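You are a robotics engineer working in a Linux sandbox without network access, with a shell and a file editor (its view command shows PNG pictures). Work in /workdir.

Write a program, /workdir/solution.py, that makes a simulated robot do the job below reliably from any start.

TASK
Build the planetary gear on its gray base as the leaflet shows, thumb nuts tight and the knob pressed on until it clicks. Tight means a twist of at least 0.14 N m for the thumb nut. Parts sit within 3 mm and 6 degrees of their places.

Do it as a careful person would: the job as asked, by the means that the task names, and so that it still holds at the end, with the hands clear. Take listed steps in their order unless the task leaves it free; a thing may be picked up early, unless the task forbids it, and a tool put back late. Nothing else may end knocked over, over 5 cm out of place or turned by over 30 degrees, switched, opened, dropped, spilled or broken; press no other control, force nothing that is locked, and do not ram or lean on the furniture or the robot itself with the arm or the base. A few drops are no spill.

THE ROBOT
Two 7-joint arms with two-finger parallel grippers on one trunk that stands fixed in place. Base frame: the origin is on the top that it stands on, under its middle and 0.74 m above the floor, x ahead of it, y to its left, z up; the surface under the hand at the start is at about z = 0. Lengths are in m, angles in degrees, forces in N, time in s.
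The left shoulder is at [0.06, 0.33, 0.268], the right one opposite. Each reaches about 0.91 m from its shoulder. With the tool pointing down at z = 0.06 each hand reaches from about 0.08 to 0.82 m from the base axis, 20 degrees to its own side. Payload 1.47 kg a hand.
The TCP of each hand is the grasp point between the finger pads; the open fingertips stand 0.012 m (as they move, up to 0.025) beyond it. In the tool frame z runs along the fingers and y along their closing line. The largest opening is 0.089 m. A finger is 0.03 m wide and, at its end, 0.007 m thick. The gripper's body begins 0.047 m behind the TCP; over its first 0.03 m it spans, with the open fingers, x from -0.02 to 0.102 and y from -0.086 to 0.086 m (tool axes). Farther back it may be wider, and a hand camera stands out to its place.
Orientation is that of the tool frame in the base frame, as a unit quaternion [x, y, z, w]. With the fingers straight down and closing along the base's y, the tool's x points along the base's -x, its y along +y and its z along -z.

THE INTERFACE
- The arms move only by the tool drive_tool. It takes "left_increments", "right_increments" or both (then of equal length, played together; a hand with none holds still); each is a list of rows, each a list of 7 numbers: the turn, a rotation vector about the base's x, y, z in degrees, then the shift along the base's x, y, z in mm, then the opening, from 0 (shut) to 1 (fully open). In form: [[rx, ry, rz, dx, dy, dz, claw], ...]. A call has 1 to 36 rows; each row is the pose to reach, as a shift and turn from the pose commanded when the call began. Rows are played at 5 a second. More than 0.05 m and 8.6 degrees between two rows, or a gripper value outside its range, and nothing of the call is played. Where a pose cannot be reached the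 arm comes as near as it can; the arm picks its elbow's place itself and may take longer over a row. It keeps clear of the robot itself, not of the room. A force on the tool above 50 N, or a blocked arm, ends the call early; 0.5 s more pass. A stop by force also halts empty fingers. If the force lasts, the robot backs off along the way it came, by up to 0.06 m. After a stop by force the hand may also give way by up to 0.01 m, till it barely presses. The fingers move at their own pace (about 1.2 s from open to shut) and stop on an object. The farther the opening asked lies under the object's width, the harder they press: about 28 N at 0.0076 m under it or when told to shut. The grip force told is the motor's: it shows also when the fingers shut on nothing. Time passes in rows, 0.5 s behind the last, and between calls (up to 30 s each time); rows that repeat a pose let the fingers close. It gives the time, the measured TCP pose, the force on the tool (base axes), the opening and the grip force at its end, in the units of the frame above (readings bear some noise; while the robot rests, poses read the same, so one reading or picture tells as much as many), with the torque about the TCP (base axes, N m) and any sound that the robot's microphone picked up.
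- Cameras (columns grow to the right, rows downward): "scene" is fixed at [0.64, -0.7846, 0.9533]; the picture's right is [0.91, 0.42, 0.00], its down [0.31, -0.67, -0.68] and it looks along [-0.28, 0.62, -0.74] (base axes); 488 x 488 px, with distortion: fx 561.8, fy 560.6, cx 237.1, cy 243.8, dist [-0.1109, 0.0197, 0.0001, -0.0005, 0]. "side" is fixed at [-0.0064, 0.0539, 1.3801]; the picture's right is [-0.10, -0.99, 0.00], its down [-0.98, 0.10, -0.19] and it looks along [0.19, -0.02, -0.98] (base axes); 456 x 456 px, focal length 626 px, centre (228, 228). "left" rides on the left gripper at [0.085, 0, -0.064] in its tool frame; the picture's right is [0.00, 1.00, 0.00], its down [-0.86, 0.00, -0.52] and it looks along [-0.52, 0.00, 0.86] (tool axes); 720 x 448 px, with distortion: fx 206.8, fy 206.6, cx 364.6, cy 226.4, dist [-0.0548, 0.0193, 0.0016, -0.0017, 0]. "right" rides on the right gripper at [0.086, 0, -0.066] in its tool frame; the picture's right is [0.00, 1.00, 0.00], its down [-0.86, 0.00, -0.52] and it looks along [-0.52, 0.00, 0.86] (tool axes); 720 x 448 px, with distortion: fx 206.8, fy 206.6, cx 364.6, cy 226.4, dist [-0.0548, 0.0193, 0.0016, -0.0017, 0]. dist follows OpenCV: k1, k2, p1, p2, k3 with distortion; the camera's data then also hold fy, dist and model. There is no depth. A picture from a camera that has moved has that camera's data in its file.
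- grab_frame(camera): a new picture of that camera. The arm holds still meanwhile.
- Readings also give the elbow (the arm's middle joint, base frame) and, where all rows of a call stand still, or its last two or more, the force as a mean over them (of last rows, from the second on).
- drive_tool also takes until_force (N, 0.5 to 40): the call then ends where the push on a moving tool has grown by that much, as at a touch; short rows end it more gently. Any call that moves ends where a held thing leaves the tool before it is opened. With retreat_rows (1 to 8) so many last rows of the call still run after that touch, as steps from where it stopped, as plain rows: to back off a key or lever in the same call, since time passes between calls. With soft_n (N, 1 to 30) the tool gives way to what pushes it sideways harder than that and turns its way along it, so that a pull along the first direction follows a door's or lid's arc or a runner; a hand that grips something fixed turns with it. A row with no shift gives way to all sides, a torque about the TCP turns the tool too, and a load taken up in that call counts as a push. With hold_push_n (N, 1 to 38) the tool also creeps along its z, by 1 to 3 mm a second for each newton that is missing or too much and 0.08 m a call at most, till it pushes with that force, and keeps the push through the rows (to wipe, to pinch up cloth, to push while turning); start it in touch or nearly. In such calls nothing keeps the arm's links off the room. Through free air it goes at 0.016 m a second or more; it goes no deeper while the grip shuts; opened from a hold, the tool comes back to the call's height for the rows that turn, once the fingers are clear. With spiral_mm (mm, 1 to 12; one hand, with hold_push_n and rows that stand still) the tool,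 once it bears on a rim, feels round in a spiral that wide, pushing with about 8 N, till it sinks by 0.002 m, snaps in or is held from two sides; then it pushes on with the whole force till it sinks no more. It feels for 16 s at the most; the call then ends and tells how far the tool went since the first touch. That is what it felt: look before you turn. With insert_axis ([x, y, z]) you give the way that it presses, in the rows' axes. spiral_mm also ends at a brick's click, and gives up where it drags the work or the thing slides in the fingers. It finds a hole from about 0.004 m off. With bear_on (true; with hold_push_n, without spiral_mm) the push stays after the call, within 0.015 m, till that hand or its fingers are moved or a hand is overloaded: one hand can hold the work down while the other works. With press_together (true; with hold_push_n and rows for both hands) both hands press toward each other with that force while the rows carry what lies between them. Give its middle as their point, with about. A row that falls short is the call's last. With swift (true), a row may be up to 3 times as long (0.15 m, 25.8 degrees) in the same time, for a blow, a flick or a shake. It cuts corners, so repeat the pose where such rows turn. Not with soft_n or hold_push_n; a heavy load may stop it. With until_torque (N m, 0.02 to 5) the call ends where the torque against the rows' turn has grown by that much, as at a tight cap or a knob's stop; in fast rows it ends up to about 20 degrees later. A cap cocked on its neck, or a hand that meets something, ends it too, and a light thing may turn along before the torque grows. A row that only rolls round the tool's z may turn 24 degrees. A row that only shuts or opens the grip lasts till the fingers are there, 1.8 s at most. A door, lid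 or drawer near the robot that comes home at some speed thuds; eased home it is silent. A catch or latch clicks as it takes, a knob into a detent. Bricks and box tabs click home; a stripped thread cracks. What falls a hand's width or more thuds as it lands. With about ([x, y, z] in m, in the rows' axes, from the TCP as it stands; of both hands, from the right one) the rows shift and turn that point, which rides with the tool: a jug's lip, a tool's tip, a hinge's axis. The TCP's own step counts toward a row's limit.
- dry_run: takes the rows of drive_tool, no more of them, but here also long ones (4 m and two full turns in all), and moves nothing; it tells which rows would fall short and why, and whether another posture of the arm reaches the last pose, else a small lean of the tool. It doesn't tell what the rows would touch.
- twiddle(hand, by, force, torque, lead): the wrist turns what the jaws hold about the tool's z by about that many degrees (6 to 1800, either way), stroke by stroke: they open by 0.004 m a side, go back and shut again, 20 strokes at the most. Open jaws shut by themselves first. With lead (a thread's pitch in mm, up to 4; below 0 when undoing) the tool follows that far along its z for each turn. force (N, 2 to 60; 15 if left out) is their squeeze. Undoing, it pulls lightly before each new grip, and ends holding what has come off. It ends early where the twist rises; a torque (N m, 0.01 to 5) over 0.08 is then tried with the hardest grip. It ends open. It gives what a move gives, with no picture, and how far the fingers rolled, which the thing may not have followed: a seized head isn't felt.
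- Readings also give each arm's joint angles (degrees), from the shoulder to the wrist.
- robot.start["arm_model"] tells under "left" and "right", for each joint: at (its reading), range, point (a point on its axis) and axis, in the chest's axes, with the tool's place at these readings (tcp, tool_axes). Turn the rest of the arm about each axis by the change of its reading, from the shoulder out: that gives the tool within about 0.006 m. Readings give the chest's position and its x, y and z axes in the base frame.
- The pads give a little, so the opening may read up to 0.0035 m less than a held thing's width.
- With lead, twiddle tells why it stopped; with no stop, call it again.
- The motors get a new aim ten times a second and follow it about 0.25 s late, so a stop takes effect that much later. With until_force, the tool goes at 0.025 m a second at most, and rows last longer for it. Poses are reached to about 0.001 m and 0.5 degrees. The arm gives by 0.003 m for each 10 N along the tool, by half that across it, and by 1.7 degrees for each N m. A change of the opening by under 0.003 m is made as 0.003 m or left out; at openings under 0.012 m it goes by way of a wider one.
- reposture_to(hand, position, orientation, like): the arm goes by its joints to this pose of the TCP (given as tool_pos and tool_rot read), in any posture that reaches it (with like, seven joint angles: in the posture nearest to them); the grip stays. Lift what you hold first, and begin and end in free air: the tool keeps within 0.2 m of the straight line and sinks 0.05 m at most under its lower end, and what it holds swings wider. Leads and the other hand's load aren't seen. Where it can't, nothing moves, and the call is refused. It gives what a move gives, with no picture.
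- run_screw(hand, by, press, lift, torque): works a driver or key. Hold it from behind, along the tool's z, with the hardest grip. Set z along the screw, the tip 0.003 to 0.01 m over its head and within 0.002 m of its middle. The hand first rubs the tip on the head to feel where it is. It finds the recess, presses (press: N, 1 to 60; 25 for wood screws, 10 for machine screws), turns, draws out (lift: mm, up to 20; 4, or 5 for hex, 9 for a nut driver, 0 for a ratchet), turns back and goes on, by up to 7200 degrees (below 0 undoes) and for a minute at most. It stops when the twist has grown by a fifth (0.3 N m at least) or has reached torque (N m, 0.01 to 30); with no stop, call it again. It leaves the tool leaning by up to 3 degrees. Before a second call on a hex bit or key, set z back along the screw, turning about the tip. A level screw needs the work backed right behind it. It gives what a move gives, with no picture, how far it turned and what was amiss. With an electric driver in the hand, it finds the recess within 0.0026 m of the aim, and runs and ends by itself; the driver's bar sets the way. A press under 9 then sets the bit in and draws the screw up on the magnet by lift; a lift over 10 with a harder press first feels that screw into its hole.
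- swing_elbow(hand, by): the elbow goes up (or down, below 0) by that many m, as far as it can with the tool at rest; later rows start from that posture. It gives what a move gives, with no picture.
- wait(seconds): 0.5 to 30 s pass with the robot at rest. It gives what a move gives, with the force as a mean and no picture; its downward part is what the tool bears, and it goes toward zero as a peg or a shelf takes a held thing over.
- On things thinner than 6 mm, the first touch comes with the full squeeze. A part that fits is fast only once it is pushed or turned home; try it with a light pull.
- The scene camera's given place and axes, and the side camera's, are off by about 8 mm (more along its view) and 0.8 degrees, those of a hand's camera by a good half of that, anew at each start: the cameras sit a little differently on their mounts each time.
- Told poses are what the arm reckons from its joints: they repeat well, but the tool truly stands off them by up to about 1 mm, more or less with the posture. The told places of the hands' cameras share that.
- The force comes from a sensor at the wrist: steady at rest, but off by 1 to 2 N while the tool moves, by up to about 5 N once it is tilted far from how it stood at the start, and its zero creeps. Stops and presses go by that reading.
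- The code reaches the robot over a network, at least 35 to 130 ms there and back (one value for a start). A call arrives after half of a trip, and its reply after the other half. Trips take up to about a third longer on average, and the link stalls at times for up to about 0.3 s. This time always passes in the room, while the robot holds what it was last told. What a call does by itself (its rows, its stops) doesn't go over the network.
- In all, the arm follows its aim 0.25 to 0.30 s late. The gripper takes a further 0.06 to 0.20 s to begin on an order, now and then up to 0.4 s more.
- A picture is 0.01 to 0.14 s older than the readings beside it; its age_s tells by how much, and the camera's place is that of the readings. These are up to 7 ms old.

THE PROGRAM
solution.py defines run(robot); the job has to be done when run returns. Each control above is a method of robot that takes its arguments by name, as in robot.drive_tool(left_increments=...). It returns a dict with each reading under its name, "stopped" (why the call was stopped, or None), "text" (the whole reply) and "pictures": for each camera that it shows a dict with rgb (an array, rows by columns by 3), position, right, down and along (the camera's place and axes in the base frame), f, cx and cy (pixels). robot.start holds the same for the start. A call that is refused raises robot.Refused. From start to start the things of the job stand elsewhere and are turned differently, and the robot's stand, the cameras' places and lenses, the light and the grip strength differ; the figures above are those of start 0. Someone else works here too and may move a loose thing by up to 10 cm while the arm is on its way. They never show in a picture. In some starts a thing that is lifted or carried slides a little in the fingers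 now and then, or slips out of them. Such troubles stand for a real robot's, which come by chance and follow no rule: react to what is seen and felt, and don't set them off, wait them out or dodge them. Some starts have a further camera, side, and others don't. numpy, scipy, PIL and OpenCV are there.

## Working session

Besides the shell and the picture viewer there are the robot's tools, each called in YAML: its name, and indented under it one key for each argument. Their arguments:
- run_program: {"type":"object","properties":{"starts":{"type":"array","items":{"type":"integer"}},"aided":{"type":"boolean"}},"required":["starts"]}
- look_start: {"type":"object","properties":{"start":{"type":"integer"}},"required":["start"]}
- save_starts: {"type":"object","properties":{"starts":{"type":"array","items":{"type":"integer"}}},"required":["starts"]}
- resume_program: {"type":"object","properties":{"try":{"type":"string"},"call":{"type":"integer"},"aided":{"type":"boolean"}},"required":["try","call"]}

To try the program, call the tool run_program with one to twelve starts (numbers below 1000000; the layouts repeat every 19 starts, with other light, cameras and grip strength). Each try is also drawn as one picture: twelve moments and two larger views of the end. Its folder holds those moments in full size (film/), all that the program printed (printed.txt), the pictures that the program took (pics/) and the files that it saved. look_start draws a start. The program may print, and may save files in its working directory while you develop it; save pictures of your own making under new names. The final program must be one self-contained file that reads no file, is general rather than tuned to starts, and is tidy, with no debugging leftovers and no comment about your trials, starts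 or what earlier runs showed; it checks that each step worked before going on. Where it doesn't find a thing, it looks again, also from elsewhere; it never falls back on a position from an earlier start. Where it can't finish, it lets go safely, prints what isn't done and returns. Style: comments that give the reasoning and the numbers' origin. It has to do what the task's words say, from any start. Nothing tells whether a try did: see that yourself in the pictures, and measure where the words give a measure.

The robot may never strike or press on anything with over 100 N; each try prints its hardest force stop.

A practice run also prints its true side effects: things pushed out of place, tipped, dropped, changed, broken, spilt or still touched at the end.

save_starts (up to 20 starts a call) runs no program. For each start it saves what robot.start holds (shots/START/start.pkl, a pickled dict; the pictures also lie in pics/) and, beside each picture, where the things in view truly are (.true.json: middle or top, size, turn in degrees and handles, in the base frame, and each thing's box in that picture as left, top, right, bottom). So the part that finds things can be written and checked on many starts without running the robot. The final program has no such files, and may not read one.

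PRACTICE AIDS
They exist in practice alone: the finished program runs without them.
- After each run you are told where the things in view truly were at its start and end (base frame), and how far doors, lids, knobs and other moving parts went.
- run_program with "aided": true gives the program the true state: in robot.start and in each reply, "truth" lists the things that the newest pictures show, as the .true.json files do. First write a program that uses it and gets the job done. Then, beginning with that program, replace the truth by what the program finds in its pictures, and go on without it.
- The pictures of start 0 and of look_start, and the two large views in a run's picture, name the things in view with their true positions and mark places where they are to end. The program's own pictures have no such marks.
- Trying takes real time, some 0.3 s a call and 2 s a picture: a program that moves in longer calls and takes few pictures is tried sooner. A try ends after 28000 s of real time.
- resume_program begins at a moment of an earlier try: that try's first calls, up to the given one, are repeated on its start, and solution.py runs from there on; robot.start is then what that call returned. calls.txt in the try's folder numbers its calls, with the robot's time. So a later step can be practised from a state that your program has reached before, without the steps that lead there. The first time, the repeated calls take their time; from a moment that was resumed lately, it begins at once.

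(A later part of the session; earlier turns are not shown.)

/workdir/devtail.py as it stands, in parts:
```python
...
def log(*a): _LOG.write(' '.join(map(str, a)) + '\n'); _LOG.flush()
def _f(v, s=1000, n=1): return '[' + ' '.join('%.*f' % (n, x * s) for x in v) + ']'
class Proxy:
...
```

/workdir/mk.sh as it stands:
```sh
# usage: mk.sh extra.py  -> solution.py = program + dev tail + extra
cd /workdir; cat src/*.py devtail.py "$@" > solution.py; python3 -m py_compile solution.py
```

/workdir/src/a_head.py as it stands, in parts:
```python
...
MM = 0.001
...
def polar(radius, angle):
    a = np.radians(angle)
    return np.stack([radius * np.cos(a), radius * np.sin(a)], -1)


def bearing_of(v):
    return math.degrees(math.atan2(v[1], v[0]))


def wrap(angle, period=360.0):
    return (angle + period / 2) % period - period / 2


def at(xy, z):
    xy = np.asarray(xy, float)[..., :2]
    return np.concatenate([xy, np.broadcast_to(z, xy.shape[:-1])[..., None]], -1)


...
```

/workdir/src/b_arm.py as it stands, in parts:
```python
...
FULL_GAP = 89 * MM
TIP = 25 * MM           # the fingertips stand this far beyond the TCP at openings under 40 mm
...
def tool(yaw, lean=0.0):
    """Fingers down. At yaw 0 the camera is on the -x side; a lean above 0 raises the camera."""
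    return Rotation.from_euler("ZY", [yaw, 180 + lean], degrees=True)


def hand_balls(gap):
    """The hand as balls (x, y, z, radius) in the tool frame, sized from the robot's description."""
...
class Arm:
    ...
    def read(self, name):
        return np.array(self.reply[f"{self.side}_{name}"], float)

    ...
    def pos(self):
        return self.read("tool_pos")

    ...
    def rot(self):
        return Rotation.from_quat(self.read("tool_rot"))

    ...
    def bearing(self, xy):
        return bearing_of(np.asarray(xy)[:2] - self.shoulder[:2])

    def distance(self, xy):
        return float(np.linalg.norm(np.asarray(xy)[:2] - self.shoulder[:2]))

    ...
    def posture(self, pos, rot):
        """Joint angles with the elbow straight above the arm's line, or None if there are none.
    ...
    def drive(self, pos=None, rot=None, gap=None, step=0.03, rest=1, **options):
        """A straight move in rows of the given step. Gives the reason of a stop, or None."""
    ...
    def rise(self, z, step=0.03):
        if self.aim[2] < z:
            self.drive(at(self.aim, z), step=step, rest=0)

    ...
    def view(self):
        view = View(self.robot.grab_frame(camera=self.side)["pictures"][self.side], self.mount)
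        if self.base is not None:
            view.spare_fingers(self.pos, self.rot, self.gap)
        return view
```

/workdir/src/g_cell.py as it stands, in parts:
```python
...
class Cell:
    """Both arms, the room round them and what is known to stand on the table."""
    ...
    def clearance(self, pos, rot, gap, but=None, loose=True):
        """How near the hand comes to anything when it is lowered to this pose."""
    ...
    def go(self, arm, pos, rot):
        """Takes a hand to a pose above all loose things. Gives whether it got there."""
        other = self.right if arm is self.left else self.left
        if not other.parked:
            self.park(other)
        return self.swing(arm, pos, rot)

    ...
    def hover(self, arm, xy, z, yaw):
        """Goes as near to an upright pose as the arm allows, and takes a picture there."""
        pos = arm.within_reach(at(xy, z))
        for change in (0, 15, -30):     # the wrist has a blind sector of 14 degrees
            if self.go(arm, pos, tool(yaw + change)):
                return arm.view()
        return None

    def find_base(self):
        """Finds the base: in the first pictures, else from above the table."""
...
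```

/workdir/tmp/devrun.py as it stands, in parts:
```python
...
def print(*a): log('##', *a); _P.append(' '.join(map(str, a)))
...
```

```bash
cd /workdir; cat > tmp/lifts.py <<'E'
import traceback
def run(robot):
    try: _lifts(Proxy(robot))
    except Exception: log(traceback.format_exc()); print(traceback.format_exc()[-200:])
def _lifts(robot):
    c = Cell(robot); c.find_base(); arm = c.left
    spec = {'tall spacer': (26, 2, 14), 'flanged bushing': (20, 5, 12), 'planet gear': (20, 2, 41), 'sun gear': (64, 33, 8)}
    def near(name, p):
        T = [t for t in robot.last.get('truth', []) if t['name'] == name]
        return min(T, key=lambda t: np.linalg.norm(np.array(t['centre']) - p)) if T else None
    c.hover(arm, (0.33, 0.0), 0.25, 0)
    T = [t for t in robot.truth]
    posts = [np.array(t['centre']) for t in T]
    todo = [(t['name'], np.array(t['centre'])) for t in T if t['name'] in spec and 0.27 < arm.distance(t['centre']) < 0.62 and 0.17 < t['centre'][0] < 0.5 and t['centre'][1] > -0.2]
    n = 0; ev = []
    while n < 32 and todo:
        name, p = todo.pop(0); h, tip, w = np.array(spec[name]) * MM
        others = [q for q in posts if np.linalg.norm(q - p) > 0.015] + [at(c.base, 0.0)]
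        q = min(others, key=lambda q: np.linalg.norm((q - p)[:2]))
        yaw = bearing_of(q - p)
        yaw += 180 * (abs(wrap(yaw - arm.bearing(p) - 180)) > 90)
        if not c.go(arm, at(p, 0.14), tool(yaw)): continue
        for rep in range(4):
            arm.view(); arm.drive(gap=w + 16 * MM); t = near(name, p)
            if t is None or t['tilt'] > 5: break
            p = np.array(t['centre'])
            arm.drive(at(p, tip + TIP + 0.03), step=0.02)
            if arm.drive(at(p, tip + TIP), step=0.005, until_force=6): arm.rise(0.14); break
            arm.drive(gap=0.0); n += 1
            def rel():
                t = near(name, arm.pos); return arm.rot.inv().apply(np.array(t['centre']) - arm.pos), t['tilt']
            r0 = rel()[0]; stage = 0; t0 = robot.last['t']
            try:
                for stage, f in enumerate((lambda: arm.rise(arm.aim[2] + 20 * MM, step=0.005), lambda: arm.rise(0.16, step=0.02),
                          lambda: arm.drive(arm.aim - X * 0.06), lambda: arm.drive(arm.aim + X * 0.06), lambda: arm.drive(at(p, tip + TIP + 0.015), step=0.02))):
                    f(); r, tilt = rel()
                    if np.linalg.norm(r - r0) > 1.8 * MM or tilt > 3:
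                        ev.append('n%d %s stage %d t%.1f slid %s tilt %.0f' % (n, name[-6:], stage, robot.last['t'] - t0, _f(r - r0), tilt)); log('#E', ev[-1]); r0 = r
                arm.drive(at(p, tip + TIP - 0.001), step=0.003, until_force=2); arm.drive(gap=w + 16 * MM); arm.rise(0.14, step=0.02)
            except Dropped:
                z = arm.pos[2] - tip - TIP; dt = robot.last['t'] - t0; txt = robot.last['stopped'][:20]
                arm.rise(0.14); arm.drive(gap=FULL_GAP); arm.view(); arm.drive(); t = near(name, p)
                ev.append('n%d %s stage %d t%.1f DROP z%.0f moved %s tilt %.0f' % (n, name[-6:], stage, dt, z * 1000, _f(np.array(t['centre']) - p, 1000, 0), t['tilt'])); log('#E', ev[-1], txt)
                p = np.array(t['centre'])
                if t['tilt'] > 5: break
        else: todo.append((name, p))
    log('#E lifts', n)
E
sh mk.sh tmp/lifts.py
```

```text
(no output)
```

run_program:
  starts: [38,42,11,46,39,41]
  aided: true

```text
start 38: the program ran to its end; ended at 632 s after 424 calls; force stops 0; side effects: none; picture: runs/028_start38/film.png
truly, at the start (base frame, m): ball bearing middle [0.327, -0.037, 0.006], turned -159.0 degrees; planet pin middle [0.391, -0.07, 0.029], turned -95.0 degrees; flanged bushing middle [0.247, -0.046, 0.01], turned -73.0 degrees; planet gear middle [0.144, -0.233, 0.01], turned -151.0 degrees; tall spacer middle [0.325, -0.09, 0.013], turned -128.0 degrees; planet pin middle [0.387, -0.11, 0.029], turned -95.0 degrees; flanged bushing middle [0.241, -0.26, 0.01], turned -6.0 degrees; planet gear middle [0.46, 0.027, 0.01], turned -9.0 degrees; tall spacer middle [0.524, -0.059, 0.013], turned 57.0 degrees; planet pin middle [0.384, -0.15, 0.029], turned -95.0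 degrees; flanged bushing middle [0.477, -0.206, 0.01], turned 61.0 degrees; planet gear middle [0.232, -0.109, 0.01], turned -101.0 degrees; tall spacer middle [0.138, -0.043, 0.013], turned 138.0 degrees; sun gear middle [0.169, 0.007, 0.032], turned 80.0 degrees; ring gear middle [0.247, 0.267, 0.009], turned -85.0 degrees; carrier plate middle [0.434, 0.373, 0.009], turned -30.0 degrees
truly, at the end (base frame, m): ball bearing middle [0.327, -0.037, 0.006], turned -159.0 degrees; planet pin middle [0.391, -0.07, 0.029], turned -95.0 degrees; flanged bushing middle [0.247, -0.047, 0.01], turned -68.0 degrees; planet gear middle [0.144, -0.233, 0.01], turned -151.0 degrees; tall spacer middle [0.325, -0.091, 0.013], turned -115.0 degrees; planet pin middle [0.387, -0.11, 0.029], turned -95.0 degrees; flanged bushing middle [0.241, -0.26, 0.01], turned -6.0 degrees; planet gear middle [0.42, 0.021, 0.01], turned -9.0 degrees; tall spacer middle [0.524, -0.059, 0.013], turned 57.0 degrees; planet pin middle [0.384, -0.15, 0.029], turned -95.0 degrees; flanged bushing middle [0.477, -0.206, 0.01], turned 61.0 degrees; planet gear middle [0.213, -0.106, 0.01], turned -97.0 degrees; tall spacer middle [0.138, -0.043, 0.013], turned 138.0 degrees; sun gear middle [0.169, 0.007, 0.032], turned 80.0 degrees; ring gear middle [0.247, 0.267, 0.009], turned -85.0 degrees; carrier plate middle [0.434, 0.373, 0.009], turned -30.0 degrees

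start 42: the program ran to its end; ended at 643 s after 427 calls; force stops 0; side effects: none; picture: runs/028_start42/film.png
truly, at the start (base frame, m): ball bearing middle [0.462, -0.005, 0.006], turned 109.0 degrees; planet pin middle [0.405, -0.007, 0.029], turned -110.0 degrees; flanged bushing middle [0.188, 0.063, 0.01], turned 124.0 degrees; planet gear middle [0.152, 0.172, 0.01], turned -22.0 degrees; tall spacer middle [0.322, -0.265, 0.013], turned -12.0 degrees; planet pin middle [0.391, -0.045, 0.029], turned -110.0 degrees; flanged bushing middle [0.374, -0.287, 0.01], turned -87.0 degrees; planet gear middle [0.35, -0.205, 0.01], turned 109.0 degrees; tall spacer middle [0.542, -0.205, 0.013], turned -91.0 degrees; planet pin middle [0.378, -0.082, 0.029], turned -110.0 degrees; flanged bushing middle [0.537, 0.19, 0.01], turned 156.0 degrees; planet gear middle [0.255, -0.076, 0.01], turned 56.0 degrees; tall spacer middle [0.237, 0.012, 0.013], turned 156.0 degrees; sun gear middle [0.109, 0.096, 0.032], turned -148.0 degrees; ring gear middle [0.338, 0.363, 0.009], turned 163.0 degrees; carrier plate middle [0.493, 0.381, 0.009], turned -106.0 degrees
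truly, at the end (base frame, m): ball bearing middle [0.462, -0.005, 0.006], turned 109.0 degrees; planet pin middle [0.405, -0.007, 0.029], turned -110.0 degrees; flanged bushing middle [0.193, 0.063, 0.01], turned 132.0 degrees; planet gear middle [0.152, 0.172, 0.01], turned -22.0 degrees; tall spacer middle [0.322, -0.265, 0.013], turned -12.0 degrees; planet pin middle [0.391, -0.045, 0.029], turned -110.0 degrees; flanged bushing middle [0.374, -0.287, 0.01], turned -87.0 degrees; planet gear middle [0.35, -0.205, 0.01], turned 109.0 degrees; tall spacer middle [0.542, -0.205, 0.013], turned -91.0 degrees; planet pin middle [0.378, -0.082, 0.029], turned -110.0 degrees; flanged bushing middle [0.537, 0.19, 0.01], turned 156.0 degrees; planet gear middle [0.255, -0.074, 0.01], turned 59.0 degrees; tall spacer middle [0.238, 0.012, 0.013], turned 156.0 degrees; sun gear middle [0.109, 0.096, 0.032], turned -148.0 degrees; ring gear middle [0.338, 0.363, 0.009], turned 163.0 degrees; carrier plate middle [0.493, 0.381, 0.009], turned -106.0 degrees

start 11: the program ran to its end; ended at 646 s after 425 calls; force stops 0; side effects: none; picture: runs/028_start11/film.png
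truly, at the start (base frame, m): ball bearing middle [0.521, -0.15, 0.006], turned 134.0 degrees; planet pin middle [0.393, 0.02, 0.029], turned -86.0 degrees; flanged bushing middle [0.53, -0.004, 0.01], turned 89.0 degrees; planet gear middle [0.305, -0.081, 0.01], turned 88.0 degrees; tall spacer middle [0.324, 0.032, 0.013], turned -160.0 degrees; planet pin middle [0.396, -0.02, 0.029], turned -86.0 degrees; flanged bushing middle [0.542, 0.152, 0.01], turned 11.0 degrees; planet gear middle [0.468, -0.054, 0.01], turned -71.0 degrees; tall spacer middle [0.306, -0.168, 0.013], turned 69.0 degrees; planet pin middle [0.399, -0.06, 0.029], turned -86.0 degrees; flanged bushing middle [0.111, -0.087, 0.01], turned 7.0 degrees; planet gear middle [0.178, 0.125, 0.01], turned 149.0 degrees; tall spacer middle [0.174, -0.155, 0.013], turned 127.0 degrees; sun gear middle [0.218, -0.037, 0.032], turned -172.0 degrees; ring gear middle [0.184, 0.464, 0.009], turned -96.0 degrees; carrier plate middle [0.378, 0.466, 0.009], turned -104.0 degrees
truly, at the end (base frame, m): ball bearing middle [0.521, -0.15, 0.006], turned 134.0 degrees; planet pin middle [0.393, 0.02, 0.029], turned -86.0 degrees; flanged bushing middle [0.53, -0.004, 0.01], turned 89.0 degrees; planet gear middle [0.314, -0.08, 0.01], turned 86.0 degrees; tall spacer middle [0.328, 0.034, 0.013], turned -168.0 degrees; planet pin middle [0.396, -0.02, 0.029], turned -86.0 degrees; flanged bushing middle [0.542, 0.152, 0.01], turned 11.0 degrees; planet gear middle [0.483, 0.017, 0.01], turned -61.0 degrees; tall spacer middle [0.31, -0.17, 0.013], turned 68.0 degrees; planet pin middle [0.399, -0.06, 0.029], turned -86.0 degrees; flanged bushing middle [0.111, -0.087, 0.01], turned 7.0 degrees;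 planet gear middle [0.178, 0.125, 0.01], turned 149.0 degrees; tall spacer middle [0.215, -0.154, 0.013], turned 125.0 degrees; sun gear middle [0.218, -0.036, 0.032], turned -179.0 degrees; ring gear middle [0.184, 0.464, 0.009], turned -96.0 degrees; carrier plate middle [0.378, 0.466, 0.009], turned -104.0 degrees

start 46: the program ran to its end; ended at 645 s after 427 calls; force stops 0; side effects: none; picture: runs/028_start46/film.png
truly, at the start (base frame, m): ball bearing middle [0.535, -0.263, 0.006], turned -120.0 degrees; planet pin middle [0.326, -0.082, 0.029], turned -79.0 degrees; flanged bushing middle [0.068, -0.119, 0.01], turned 24.0 degrees; planet gear middle [0.183, 0.183, 0.01], turned -71.0 degrees; tall spacer middle [0.141, -0.207, 0.013], turned -14.0 degrees; planet pin middle [0.334, -0.121, 0.029], turned -79.0 degrees; flanged bushing middle [0.507, -0.022, 0.01], turned -45.0 degrees; planet gear middle [0.398, -0.282, 0.01], turned 131.0 degrees; tall spacer middle [0.174, -0.274, 0.013], turned 23.0 degrees; planet pin middle [0.341, -0.16, 0.029], turned -79.0 degrees; flanged bushing middle [0.095, -0.04, 0.01], turned -11.0 degrees; planet gear middle [0.085, 0.074, 0.01], turned 121.0 degrees; tall spacer middle [0.456, 0.097, 0.013], turned -81.0 degrees; sun gear middle [0.233, -0.186, 0.032], turned -1.0 degrees; ring gear middle [0.266, 0.377, 0.009], turned -126.0 degrees; carrier plate middle [0.463, 0.388, 0.009], turned -154.0 degrees
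truly, at the end (base frame, m): ball bearing middle [0.535, -0.263, 0.006], turned -120.0 degrees; planet pin middle [0.326, -0.082, 0.029], turned -79.0 degrees; flanged bushing middle [0.068, -0.119, 0.01], turned 24.0 degrees; planet gear middle [0.183, 0.183, 0.01], turned -71.0 degrees; tall spacer middle [0.141, -0.207, 0.013], turned -14.0 degrees; planet pin middle [0.334, -0.121, 0.029], turned -79.0 degrees; flanged bushing middle [0.507, -0.022, 0.01], turned -45.0 degrees; planet gear middle [0.398, -0.282, 0.01], turned 131.0 degrees; tall spacer middle [0.174, -0.274, 0.013], turned 23.0 degrees; planet pin middle [0.341, -0.16, 0.029], turned -79.0 degrees; flanged bushing middle [0.095, -0.04, 0.01], turned -11.0 degrees; planet gear middle [0.085, 0.074, 0.01], turned 121.0 degrees; tall spacer middle [0.461, 0.094, 0.013], turned -91.0 degrees; sun gear middle [0.234, -0.185, 0.032], turned -2.0 degrees; ring gear middle [0.266, 0.377, 0.009], turned -126.0 degrees; carrier plate middle [0.463, 0.388, 0.009], turned -154.0 degrees

start 39: the program ran to its end; ended at 656 s after 427 calls; force stops 0; side effects: none; picture: runs/028_start39/film.png
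truly, at the start (base frame, m): ball bearing middle [0.169, -0.196, 0.006], turned -162.0 degrees; planet pin middle [0.444, -0.038, 0.029], turned -97.0 degrees; flanged bushing middle [0.601, -0.182, 0.01], turned -174.0 degrees; planet gear middle [0.168, 0.082, 0.01], turned -143.0 degrees; tall spacer middle [0.449, 0.093, 0.013], turned -167.0 degrees; planet pin middle [0.439, -0.078, 0.029], turned -97.0 degrees; flanged bushing middle [0.511, -0.26, 0.01], turned 134.0 degrees; planet gear middle [0.222, -0.079, 0.01], turned -172.0 degrees; tall spacer middle [0.303, -0.152, 0.013], turned -143.0 degrees; planet pin middle [0.434, -0.118, 0.029], turned -97.0 degrees; flanged bushing middle [0.53, -0.155, 0.01], turned 12.0 degrees; planet gear middle [0.254, -0.21, 0.01], turned -80.0 degrees; tall spacer middle [0.436, 0.058, 0.013], turned -38.0 degrees; sun gear middle [0.34, -0.249, 0.032], turned -133.0 degrees; ring gear middle [0.226, 0.355, 0.009], turned 109.0 degrees; carrier plate middle [0.407, 0.433, 0.009], turned 66.0 degrees
truly, at the end (base frame, m): ball bearing middle [0.169, -0.196, 0.006], turned -162.0 degrees; planet pin middle [0.444, -0.038, 0.029], turned -97.0 degrees; flanged bushing middle [0.601, -0.182, 0.01], turned -174.0 degrees; planet gear middle [0.168, 0.082, 0.01], turned -143.0 degrees; tall spacer middle [0.451, 0.091, 0.013], turned -179.0 degrees; planet pin middle [0.439, -0.078, 0.029], turned -97.0 degrees; flanged bushing middle [0.511, -0.26, 0.01], turned 134.0 degrees; planet gear middle [0.288, -0.046, 0.01], turned -176.0 degrees; tall spacer middle [0.301, -0.154, 0.013], turned -153.0 degrees; planet pin middle [0.434, -0.118, 0.029], turned -97.0 degrees; flanged bushing middle [0.53, -0.155,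 0.01], turned 12.0 degrees; planet gear middle [0.254, -0.21, 0.01], turned -80.0 degrees; tall spacer middle [0.437, 0.057, 0.013], turned -42.0 degrees; sun gear middle [0.34, -0.249, 0.032], turned -133.0 degrees; ring gear middle [0.226, 0.355, 0.009], turned 109.0 degrees; carrier plate middle [0.407, 0.433, 0.009], turned 66.0 degrees

start 41: the program ran to its end; ended at 687 s after 429 calls; force stops 0; side effects: none; picture: runs/028_start41/film.png
truly, at the start (base frame, m): ball bearing middle [0.511, 0.026, 0.006], turned -115.0 degrees; planet pin middle [0.397, 0.053, 0.029], turned -73.0 degrees; flanged bushing middle [0.235, -0.137, 0.01], turned 167.0 degrees; planet gear middle [0.549, -0.17, 0.01], turned -149.0 degrees; tall spacer middle [0.171, -0.14, 0.013], turned -105.0 degrees; planet pin middle [0.409, 0.015, 0.029], turned -73.0 degrees; flanged bushing middle [0.145, 0.12, 0.01], turned 47.0 degrees; planet gear middle [0.099, 0.027, 0.01], turned 120.0 degrees; tall spacer middle [0.415, -0.133, 0.013], turned 17.0 degrees; planet pin middle [0.42, -0.023, 0.029], turned -73.0 degrees; flanged bushing middle [0.49, -0.038, 0.01], turned 77.0 degrees; planet gear middle [0.437, 0.168, 0.01], turned 179.0 degrees; tall spacer middle [0.528, 0.109, 0.013], turned -106.0 degrees; sun gear middle [0.331, -0.205, 0.032], turned 43.0 degrees; ring gear middle [0.279, 0.449, 0.009], turned 121.0 degrees; carrier plate middle [0.444, 0.389, 0.009], turned 174.0 degrees
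truly, at the end (base frame, m): ball bearing middle [0.511, 0.026, 0.006], turned -115.0 degrees; planet pin middle [0.397, 0.053, 0.029], turned -73.0 degrees; flanged bushing middle [0.277, -0.141, 0.01], turned -168.0 degrees; planet gear middle [0.549, -0.17, 0.01], turned -149.0 degrees; tall spacer middle [0.172, -0.141, 0.013], turned -109.0 degrees; planet pin middle [0.409, 0.015, 0.029], turned -73.0 degrees; flanged bushing middle [0.145, 0.12, 0.01], turned 47.0 degrees; planet gear middle [0.099, 0.027, 0.01], turned 120.0 degrees; tall spacer middle [0.416, -0.136, 0.013], turned 18.0 degrees; planet pin middle [0.42, -0.023, 0.029], turned -73.0 degrees; flanged bushing middle [0.491, -0.039, 0.01], turned 73.0 degrees; planet gear middle [0.441, 0.159, 0.01], turned -179.0 degrees; tall spacer middle [0.528, 0.109, 0.013], turned -106.0 degrees; sun gear middle [0.331, -0.205, 0.032], turned 43.0 degrees; ring gear middle [0.279, 0.449, 0.009], turned 121.0 degrees; carrier plate middle [0.444, 0.389, 0.009], turned 174.0 degrees
```

```bash
cd /workdir; grep '^#E' runs/028_*/log.txt | cut -c10-
```

```text
start11/log.txt:#E n2 t gear stage 1 t2.7 DROP z86 moved [2 2 0] tilt 0 stopped in row 4 (le
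start11/log.txt:#E n9 t gear stage 0 t1.4 slid [0.2 0.3 19.9] tilt 0
start11/log.txt:#E n9 t gear stage 1 t3.2 slid [0.1 -0.7 113.1] tilt 0
start11/log.txt:#E n9 t gear stage 2 t4.4 slid [-120.0 85.3 0.2] tilt 0
start11/log.txt:#E n9 t gear stage 3 t5.6 slid [119.8 -85.0 -0.1] tilt 0
start11/log.txt:#E n9 t gear stage 4 t7.6 slid [0.3 0.1 -118.0] tilt 0
start11/log.txt:#E n15 spacer stage 3 t5.6 slid [0.0 -0.5 -2.0] tilt 0
start11/log.txt:#E n21 n gear stage 0 t1.4 slid [-0.5 -0.5 13.2] tilt 0
start11/log.txt:#E n23 n gear stage 0 t1.4 slid [1.0 0.2 20.4] tilt 0
start11/log.txt:#E lifts 32
start38/log.txt:#E n8 spacer stage 4 t7.5 slid [-2.0 0.5 14.8] tilt 0
start38/log.txt:#E n12 t gear stage 2 t4.4 DROP z133 moved [-44 -6 0] tilt 0 stopped in row 3 (le
start38/log.txt:#E n16 t gear stage 3 t5.2 DROP z133 moved [-15 6 0] tilt 0 stopped in row 3 (le
start38/log.txt:#E n28 t gear stage 1 t3.2 slid [3.3 0.2 1.4] tilt 1
start38/log.txt:#E n30 t gear stage 2 t4.3 slid [-4.2 -0.1 2.3] tilt 1
start38/log.txt:#E lifts 32
start39/log.txt:#E n21 t gear stage 0 t1.4 slid [-0.5 0.3 20.1] tilt 0
start39/log.txt:#E n21 t gear stage 1 t3.2 slid [0.5 -0.1 112.6] tilt 0
start39/log.txt:#E n21 t gear stage 2 t4.4 slid [44.5 -39.9 0.3] tilt 0
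start39/log.txt:#E n21 t gear stage 3 t5.6 slid [-45.2 40.2 -0.2] tilt 0
start39/log.txt:#E n21 t gear stage 4 t7.6 slid [0.8 -0.5 -117.6] tilt 0
start39/log.txt:#E n27 spacer stage 1 t3.2 slid [0.9 -0.4 -1.8] tilt 0
start39/log.txt:#E lifts 32
start41/log.txt:#E n18 t gear stage 4 t8.1 DROP z14 moved [-1 -7 0] tilt 0 stopped in row 7 (le
start41/log.txt:#E n19 t gear stage 3 t5.8 slid [3.6 0.6 1.3] tilt 1
start41/log.txt:#E n23 ushing stage 3 t6.0 DROP z130 moved [41 -2 0] tilt 0 stopped in row 3 (le
start41/log.txt:#E lifts 32
start42/log.txt:#E n8 t gear stage 0 t1.4 slid [-2.2 0.7 0.1] tilt 1
start42/log.txt:#E n8 t gear stage 4 t7.5 slid [-2.3 -0.3 1.0] tilt 1
start42/log.txt:#E lifts 32
start46/log.txt:#E lifts 32
```

```bash
cd /workdir; cat > tmp/leans.py <<'E'
import traceback
def run(robot):
    try: _leans(Proxy(robot))
    except Exception: log(traceback.format_exc()); print(traceback.format_exc()[-200:])
def _leans(robot):
    c = Cell(robot); c.find_base(); arm = c.left
    P = np.array([t['centre'] for t in robot.start['truth']])
    c.hover(arm, (0.33, 0.1), 0.3, 0); P = np.r_[P, [t['centre'] for t in robot.truth]]
    P = np.r_[P, at(c.base + polar(0.08, np.arange(0, 360, 20)), 0.0)]
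    for lean in (0, -30, -35, -40, -45, 45, 55, 60, 65, 70):
        best = None
        for x in np.arange(0.2, 0.46, 0.02):
            for y in np.arange(-0.2, 0.5, 0.02):
                for yaw in range(0, 360, 30):
                    p, r = np.array([x, y, 0.025]), tool(yaw, lean)
                    b = hand_balls(0.02); q = p + r.apply(b[:, :3]); low = q[:, 2] - b[:, 3] < 0.08
                    room = (np.linalg.norm(q[low, None, :2] - P[:, :2], axis=2) - b[low, 3:]).min()
                    if (best is None or room > best[0]) and c.clearance(p, r, 0.02, loose=False) > 0.008 and arm.posture(p, r) is not None and arm.posture(at(p, 0.14), r) is not None:
                        best = room, p, r, yaw
        room, p, r, yaw = best
        if not c.go(arm, at(p, 0.14), r): log('#L', lean, 'no way'); continue
        arm.drive(at(p, 0.075), gap=0.02, step=0.015)
        arm.drive(at(p, 0.01), step=0.002, until_force=3)
        want = TIP * math.cos(math.radians(lean)) + 0.015 * abs(math.sin(math.radians(lean)))
        log('#L', lean, 'at', _f(p[:2], 1000, 0), 'yaw', yaw, 'room %.0f' % (room * 1000), 'z %.1f corner would touch at %.1f' % (arm.pos[2] * 1000, want * 1000), _f(arm.read('joint angles'), 1, 0))
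        arm.view(); arm.rise(0.14, step=0.02)
    # which lean directions the arm's posture allows
    for xy in ((0.25, 0.0), (0.35, -0.05), (0.25, 0.3), (0.45, 0.0)):
        for lean in (60, 45, -30):
            log('#P', xy, lean, [yaw for yaw in range(0, 360, 30) if all(arm.posture(at(xy, z), tool(yaw, lean)) is not None for z in (0.03, 0.16))])
E
sh mk.sh tmp/leans.py; grep -n 'until_force.: 4\|spiral' runs/027_start46/log.txt | cut -c1-150 | head -40
```

```text
82:  79 driv r 129 [314.8 80.2 44.2] y-119.9 F[1.4 0.5 -0.5] T[0.08 -0.08 0.00] g21.2 {'until_force': 4}  
107: 100 driv l 159 [349.9 80.6 74.3] y135.2 F[0.4 -0.1 0.1] T[0.02 0.05 0.00] g8.1 {'until_force': 4} STOP the force on the tool changed by as much a
108: 101 driv l 178 [350.0 78.9 56.3] y134.7 F[-2.5 0.9 9.4] T[0.02 0.08 0.00] g8.1 {'hold_push_n': 8, 'spiral_mm': 3, 'insert_axis': [0, 0, -1]}  [('
132: 121 driv l 203 [299.2 109.9 73.2] y135.5 F[0.0 -0.2 0.5] T[0.04 -0.01 0.01] g8.1 {'until_force': 4} STOP the force on the tool changed by as much
133: 122 driv l 221 [301.6 107.1 56.8] y136.0 F[-7.6 -0.5 9.4] T[-0.06 0.26 0.03] g8.1 {'hold_push_n': 8, 'spiral_mm': 3, 'insert_axis': [0, 0, -1]}  
157: 142 driv l 247 [298.1 51.1 62.5] y134.7 F[0.0 -1.0 1.0] T[-0.02 -0.06 0.01] g8.1 {'until_force': 4} STOP the force on the tool changed by as much
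181: 162 driv l 276 [349.3 80.4 53.4] y120.7 F[-1.2 -0.5 0.5] T[0.02 -0.07 0.02] g11.6 {'until_force': 4} STOP the force on the tool changed by as muc
222: 197 driv l 324 [299.0 109.5 52.7] y-149.8 F[-1.0 0.1 2.9] T[0.11 -0.01 0.01] g11.2 {'until_force': 4}  
246: 217 driv l 353 [298.8 51.0 53.4] y135.3 F[-0.5 -0.2 0.5] T[0.03 -0.03 0.01] g12.0 {'until_force': 4} STOP the force on the tool changed by as muc
289: 254 driv l 404 [349.2 80.7 60.7] y-123.0 F[-0.2 -0.5 0.6] T[0.08 -0.08 0.02] g18.9 {'until_force': 4} STOP the force on the tool changed by as mu
313: 274 driv l 432 [299.4 109.1 60.5] y174.5 F[-0.7 -0.1 3.1] T[0.04 -0.07 0.01] g20.0 {'until_force': 4}  
338: 295 driv r 463 [298.4 50.6 60.7] y-179.4 F[0.1 0.0 0.1] T[0.04 -0.02 0.01] g19.2 {'until_force': 4} STOP the force on the tool changed by as much
363: 316 driv l 493 [315.4 79.4 86.4] y136.9 F[-0.7 -0.3 0.8] T[0.08 -0.06 0.02] g8.1 {'until_force': 4}  
387: 336 driv l 518 [263.5 54.2 59.6] y115.0 F[-0.6 -0.5 -2.3] T[0.02 0.03 0.01] g16.8 {'until_force': 4}  
432: 368 driv l 566 [334.8 112.6 98.0] y-149.7 F[-0.5 -0.9 -0.1] T[0.15 -0.07 0.01] g13.3 {'until_force': 4} STOP the force on the tool changed by as 
433: 369 driv l 575 [333.7 112.8 61.0] y-148.9 F[-0.5 -0.4 0.3] T[0.08 -0.06 0.01] g12.7 {'hold_push_n': 8, 'spiral_mm': 3, 'insert_axis': [0, 0, -1]}
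501: 417 driv l 657 [278.5 80.4 98.1] y59.7 F[-0.7 -0.1 -0.3] T[0.01 -0.11 0.01] g13.3 {'until_force': 4} STOP the force on the tool changed by as muc
502: 418 driv l 669 [278.2 82.9 58.9] y59.2 F[-0.8 -0.4 0.0] T[0.07 -0.11 0.02] g12.7 {'hold_push_n': 8, 'spiral_mm': 3, 'insert_axis': [0, 0, -1]} ST
```

run_program:
  starts: [42]
  aided: true

```text
start 42: the program ran to its end; ended at 93 s after 41 calls; force stops 0; side effects: none; picture: runs/029_start42/film.png
truly, at the start (base frame, m): ball bearing middle [0.462, -0.005, 0.006], turned 109.0 degrees; planet pin middle [0.405, -0.007, 0.029], turned -110.0 degrees; flanged bushing middle [0.188, 0.063, 0.01], turned 124.0 degrees; planet gear middle [0.152, 0.172, 0.01], turned -22.0 degrees; tall spacer middle [0.322, -0.265, 0.013], turned -12.0 degrees; planet pin middle [0.391, -0.045, 0.029], turned -110.0 degrees; flanged bushing middle [0.374, -0.287, 0.01], turned -87.0 degrees; planet gear middle [0.35, -0.205, 0.01], turned 109.0 degrees; tall spacer middle [0.542, -0.205, 0.013], turned -91.0 degrees; planet pin middle [0.378, -0.082, 0.029], turned -110.0 degrees; flanged bushing middle [0.537, 0.19, 0.01], turned 156.0 degrees; planet gear middle [0.255, -0.076, 0.01], turned 56.0 degrees; tall spacer middle [0.237, 0.012, 0.013], turned 156.0 degrees; sun gear middle [0.109, 0.096, 0.032], turned -148.0 degrees; ring gear middle [0.338, 0.363, 0.009], turned 163.0 degrees; carrier plate middle [0.493, 0.381, 0.009], turned -106.0 degrees
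truly, at the end (base frame, m): ball bearing middle [0.462, -0.005, 0.006], turned 109.0 degrees; planet pin middle [0.405, -0.007, 0.029], turned -110.0 degrees; flanged bushing middle [0.188, 0.063, 0.01], turned 124.0 degrees; planet gear middle [0.152, 0.172, 0.01], turned -22.0 degrees; tall spacer middle [0.322, -0.265, 0.013], turned -12.0 degrees; planet pin middle [0.391, -0.045, 0.029], turned -110.0 degrees; flanged bushing middle [0.374, -0.287, 0.01], turned -87.0 degrees; planet gear middle [0.35, -0.205, 0.01], turned 109.0 degrees; tall spacer middle [0.542, -0.205, 0.013], turned -91.0 degrees; planet pin middle [0.378, -0.082, 0.029], turned -110.0 degrees; flanged bushing middle [0.537, 0.19, 0.01], turned 156.0 degrees; planet gear middle [0.255, -0.076, 0.01], turned 56.0 degrees; tall spacer middle [0.237, 0.012, 0.013], turned 156.0 degrees; sun gear middle [0.109, 0.096, 0.032], turned -148.0 degrees; ring gear middle [0.338, 0.363, 0.009], turned 163.0 degrees; carrier plate middle [0.493, 0.381, 0.009], turned -106.0 degrees
```

```bash
cd /workdir; grep '^#' runs/029_*/log.txt | cut -c1-200; tail -5 runs/029_*/log.txt | grep -v '^#' | cut -c1-200
```

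```text
#L 0 at [240 480] yaw 300 room 111 z 25.3 corner would touch at 25.0 [-41 -17 2 176 1 21 80]
#L -30 at [200 480] yaw 330 room 155 z 29.2 corner would touch at 29.2 [-97 -20 31 175 61 47 29]
#L -35 at [200 480] yaw 330 room 154 z 29.3 corner would touch at 29.1 [-70 -15 -4 174 52 43 30]
#L -40 at [200 480] yaw 330 room 153 z 29.0 corner would touch at 28.8 [-76 -10 -4 172 54 48 23]
#L -45 at [200 460] yaw 330 room 141 z 28.4 corner would touch at 28.3 [-80 -8 -3 173 55 52 18]
#L 45 at [200 460] yaw 150 room 141 z 28.6 corner would touch at 28.3 [-82 -8 -1 173 56 52 -163]
#L 55 at [200 460] yaw 150 room 140 z 26.5 corner would touch at 26.6 [-86 4 -4 167 54 60 -172]
#L 60 no way
#L 65 no way
#L 70 no way
#P (0.25, 0.0) 60 [0, 30, 60, 90, 150, 180, 210, 240, 270, 330]
#P (0.25, 0.0) 45 [0, 30, 60, 90, 150, 180, 210, 240, 270, 330]
#P (0.25, 0.0) -30 [0, 30, 60, 90, 120, 150, 180, 210, 240, 270, 330]
#P (0.35, -0.05) 60 [0, 30, 60, 90, 150, 180, 210, 240, 270]
#P (0.35, -0.05) 45 [0, 30, 60, 90, 150, 180, 210, 240, 270, 330]
#P (0.35, -0.05) -30 [0, 30, 60, 90, 120, 150, 180, 210, 240, 270, 330]
#P (0.25, 0.3) 60 [60, 90, 270, 300]
#P (0.25, 0.3) 45 [30, 60, 90, 240, 270, 300]
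#P (0.25, 0.3) -30 [90, 120, 150, 180, 210, 240, 270]
#P (0.45, 0.0) 60 [30, 60, 90, 120, 180, 210, 240, 270]
#P (0.45, 0.0) 45 [0, 30, 60, 90, 120, 150, 180, 210, 240, 270, 300]
#P (0.45, 0.0) -30 [0, 30, 60, 90, 120, 150, 180, 210, 240, 270, 300]
```

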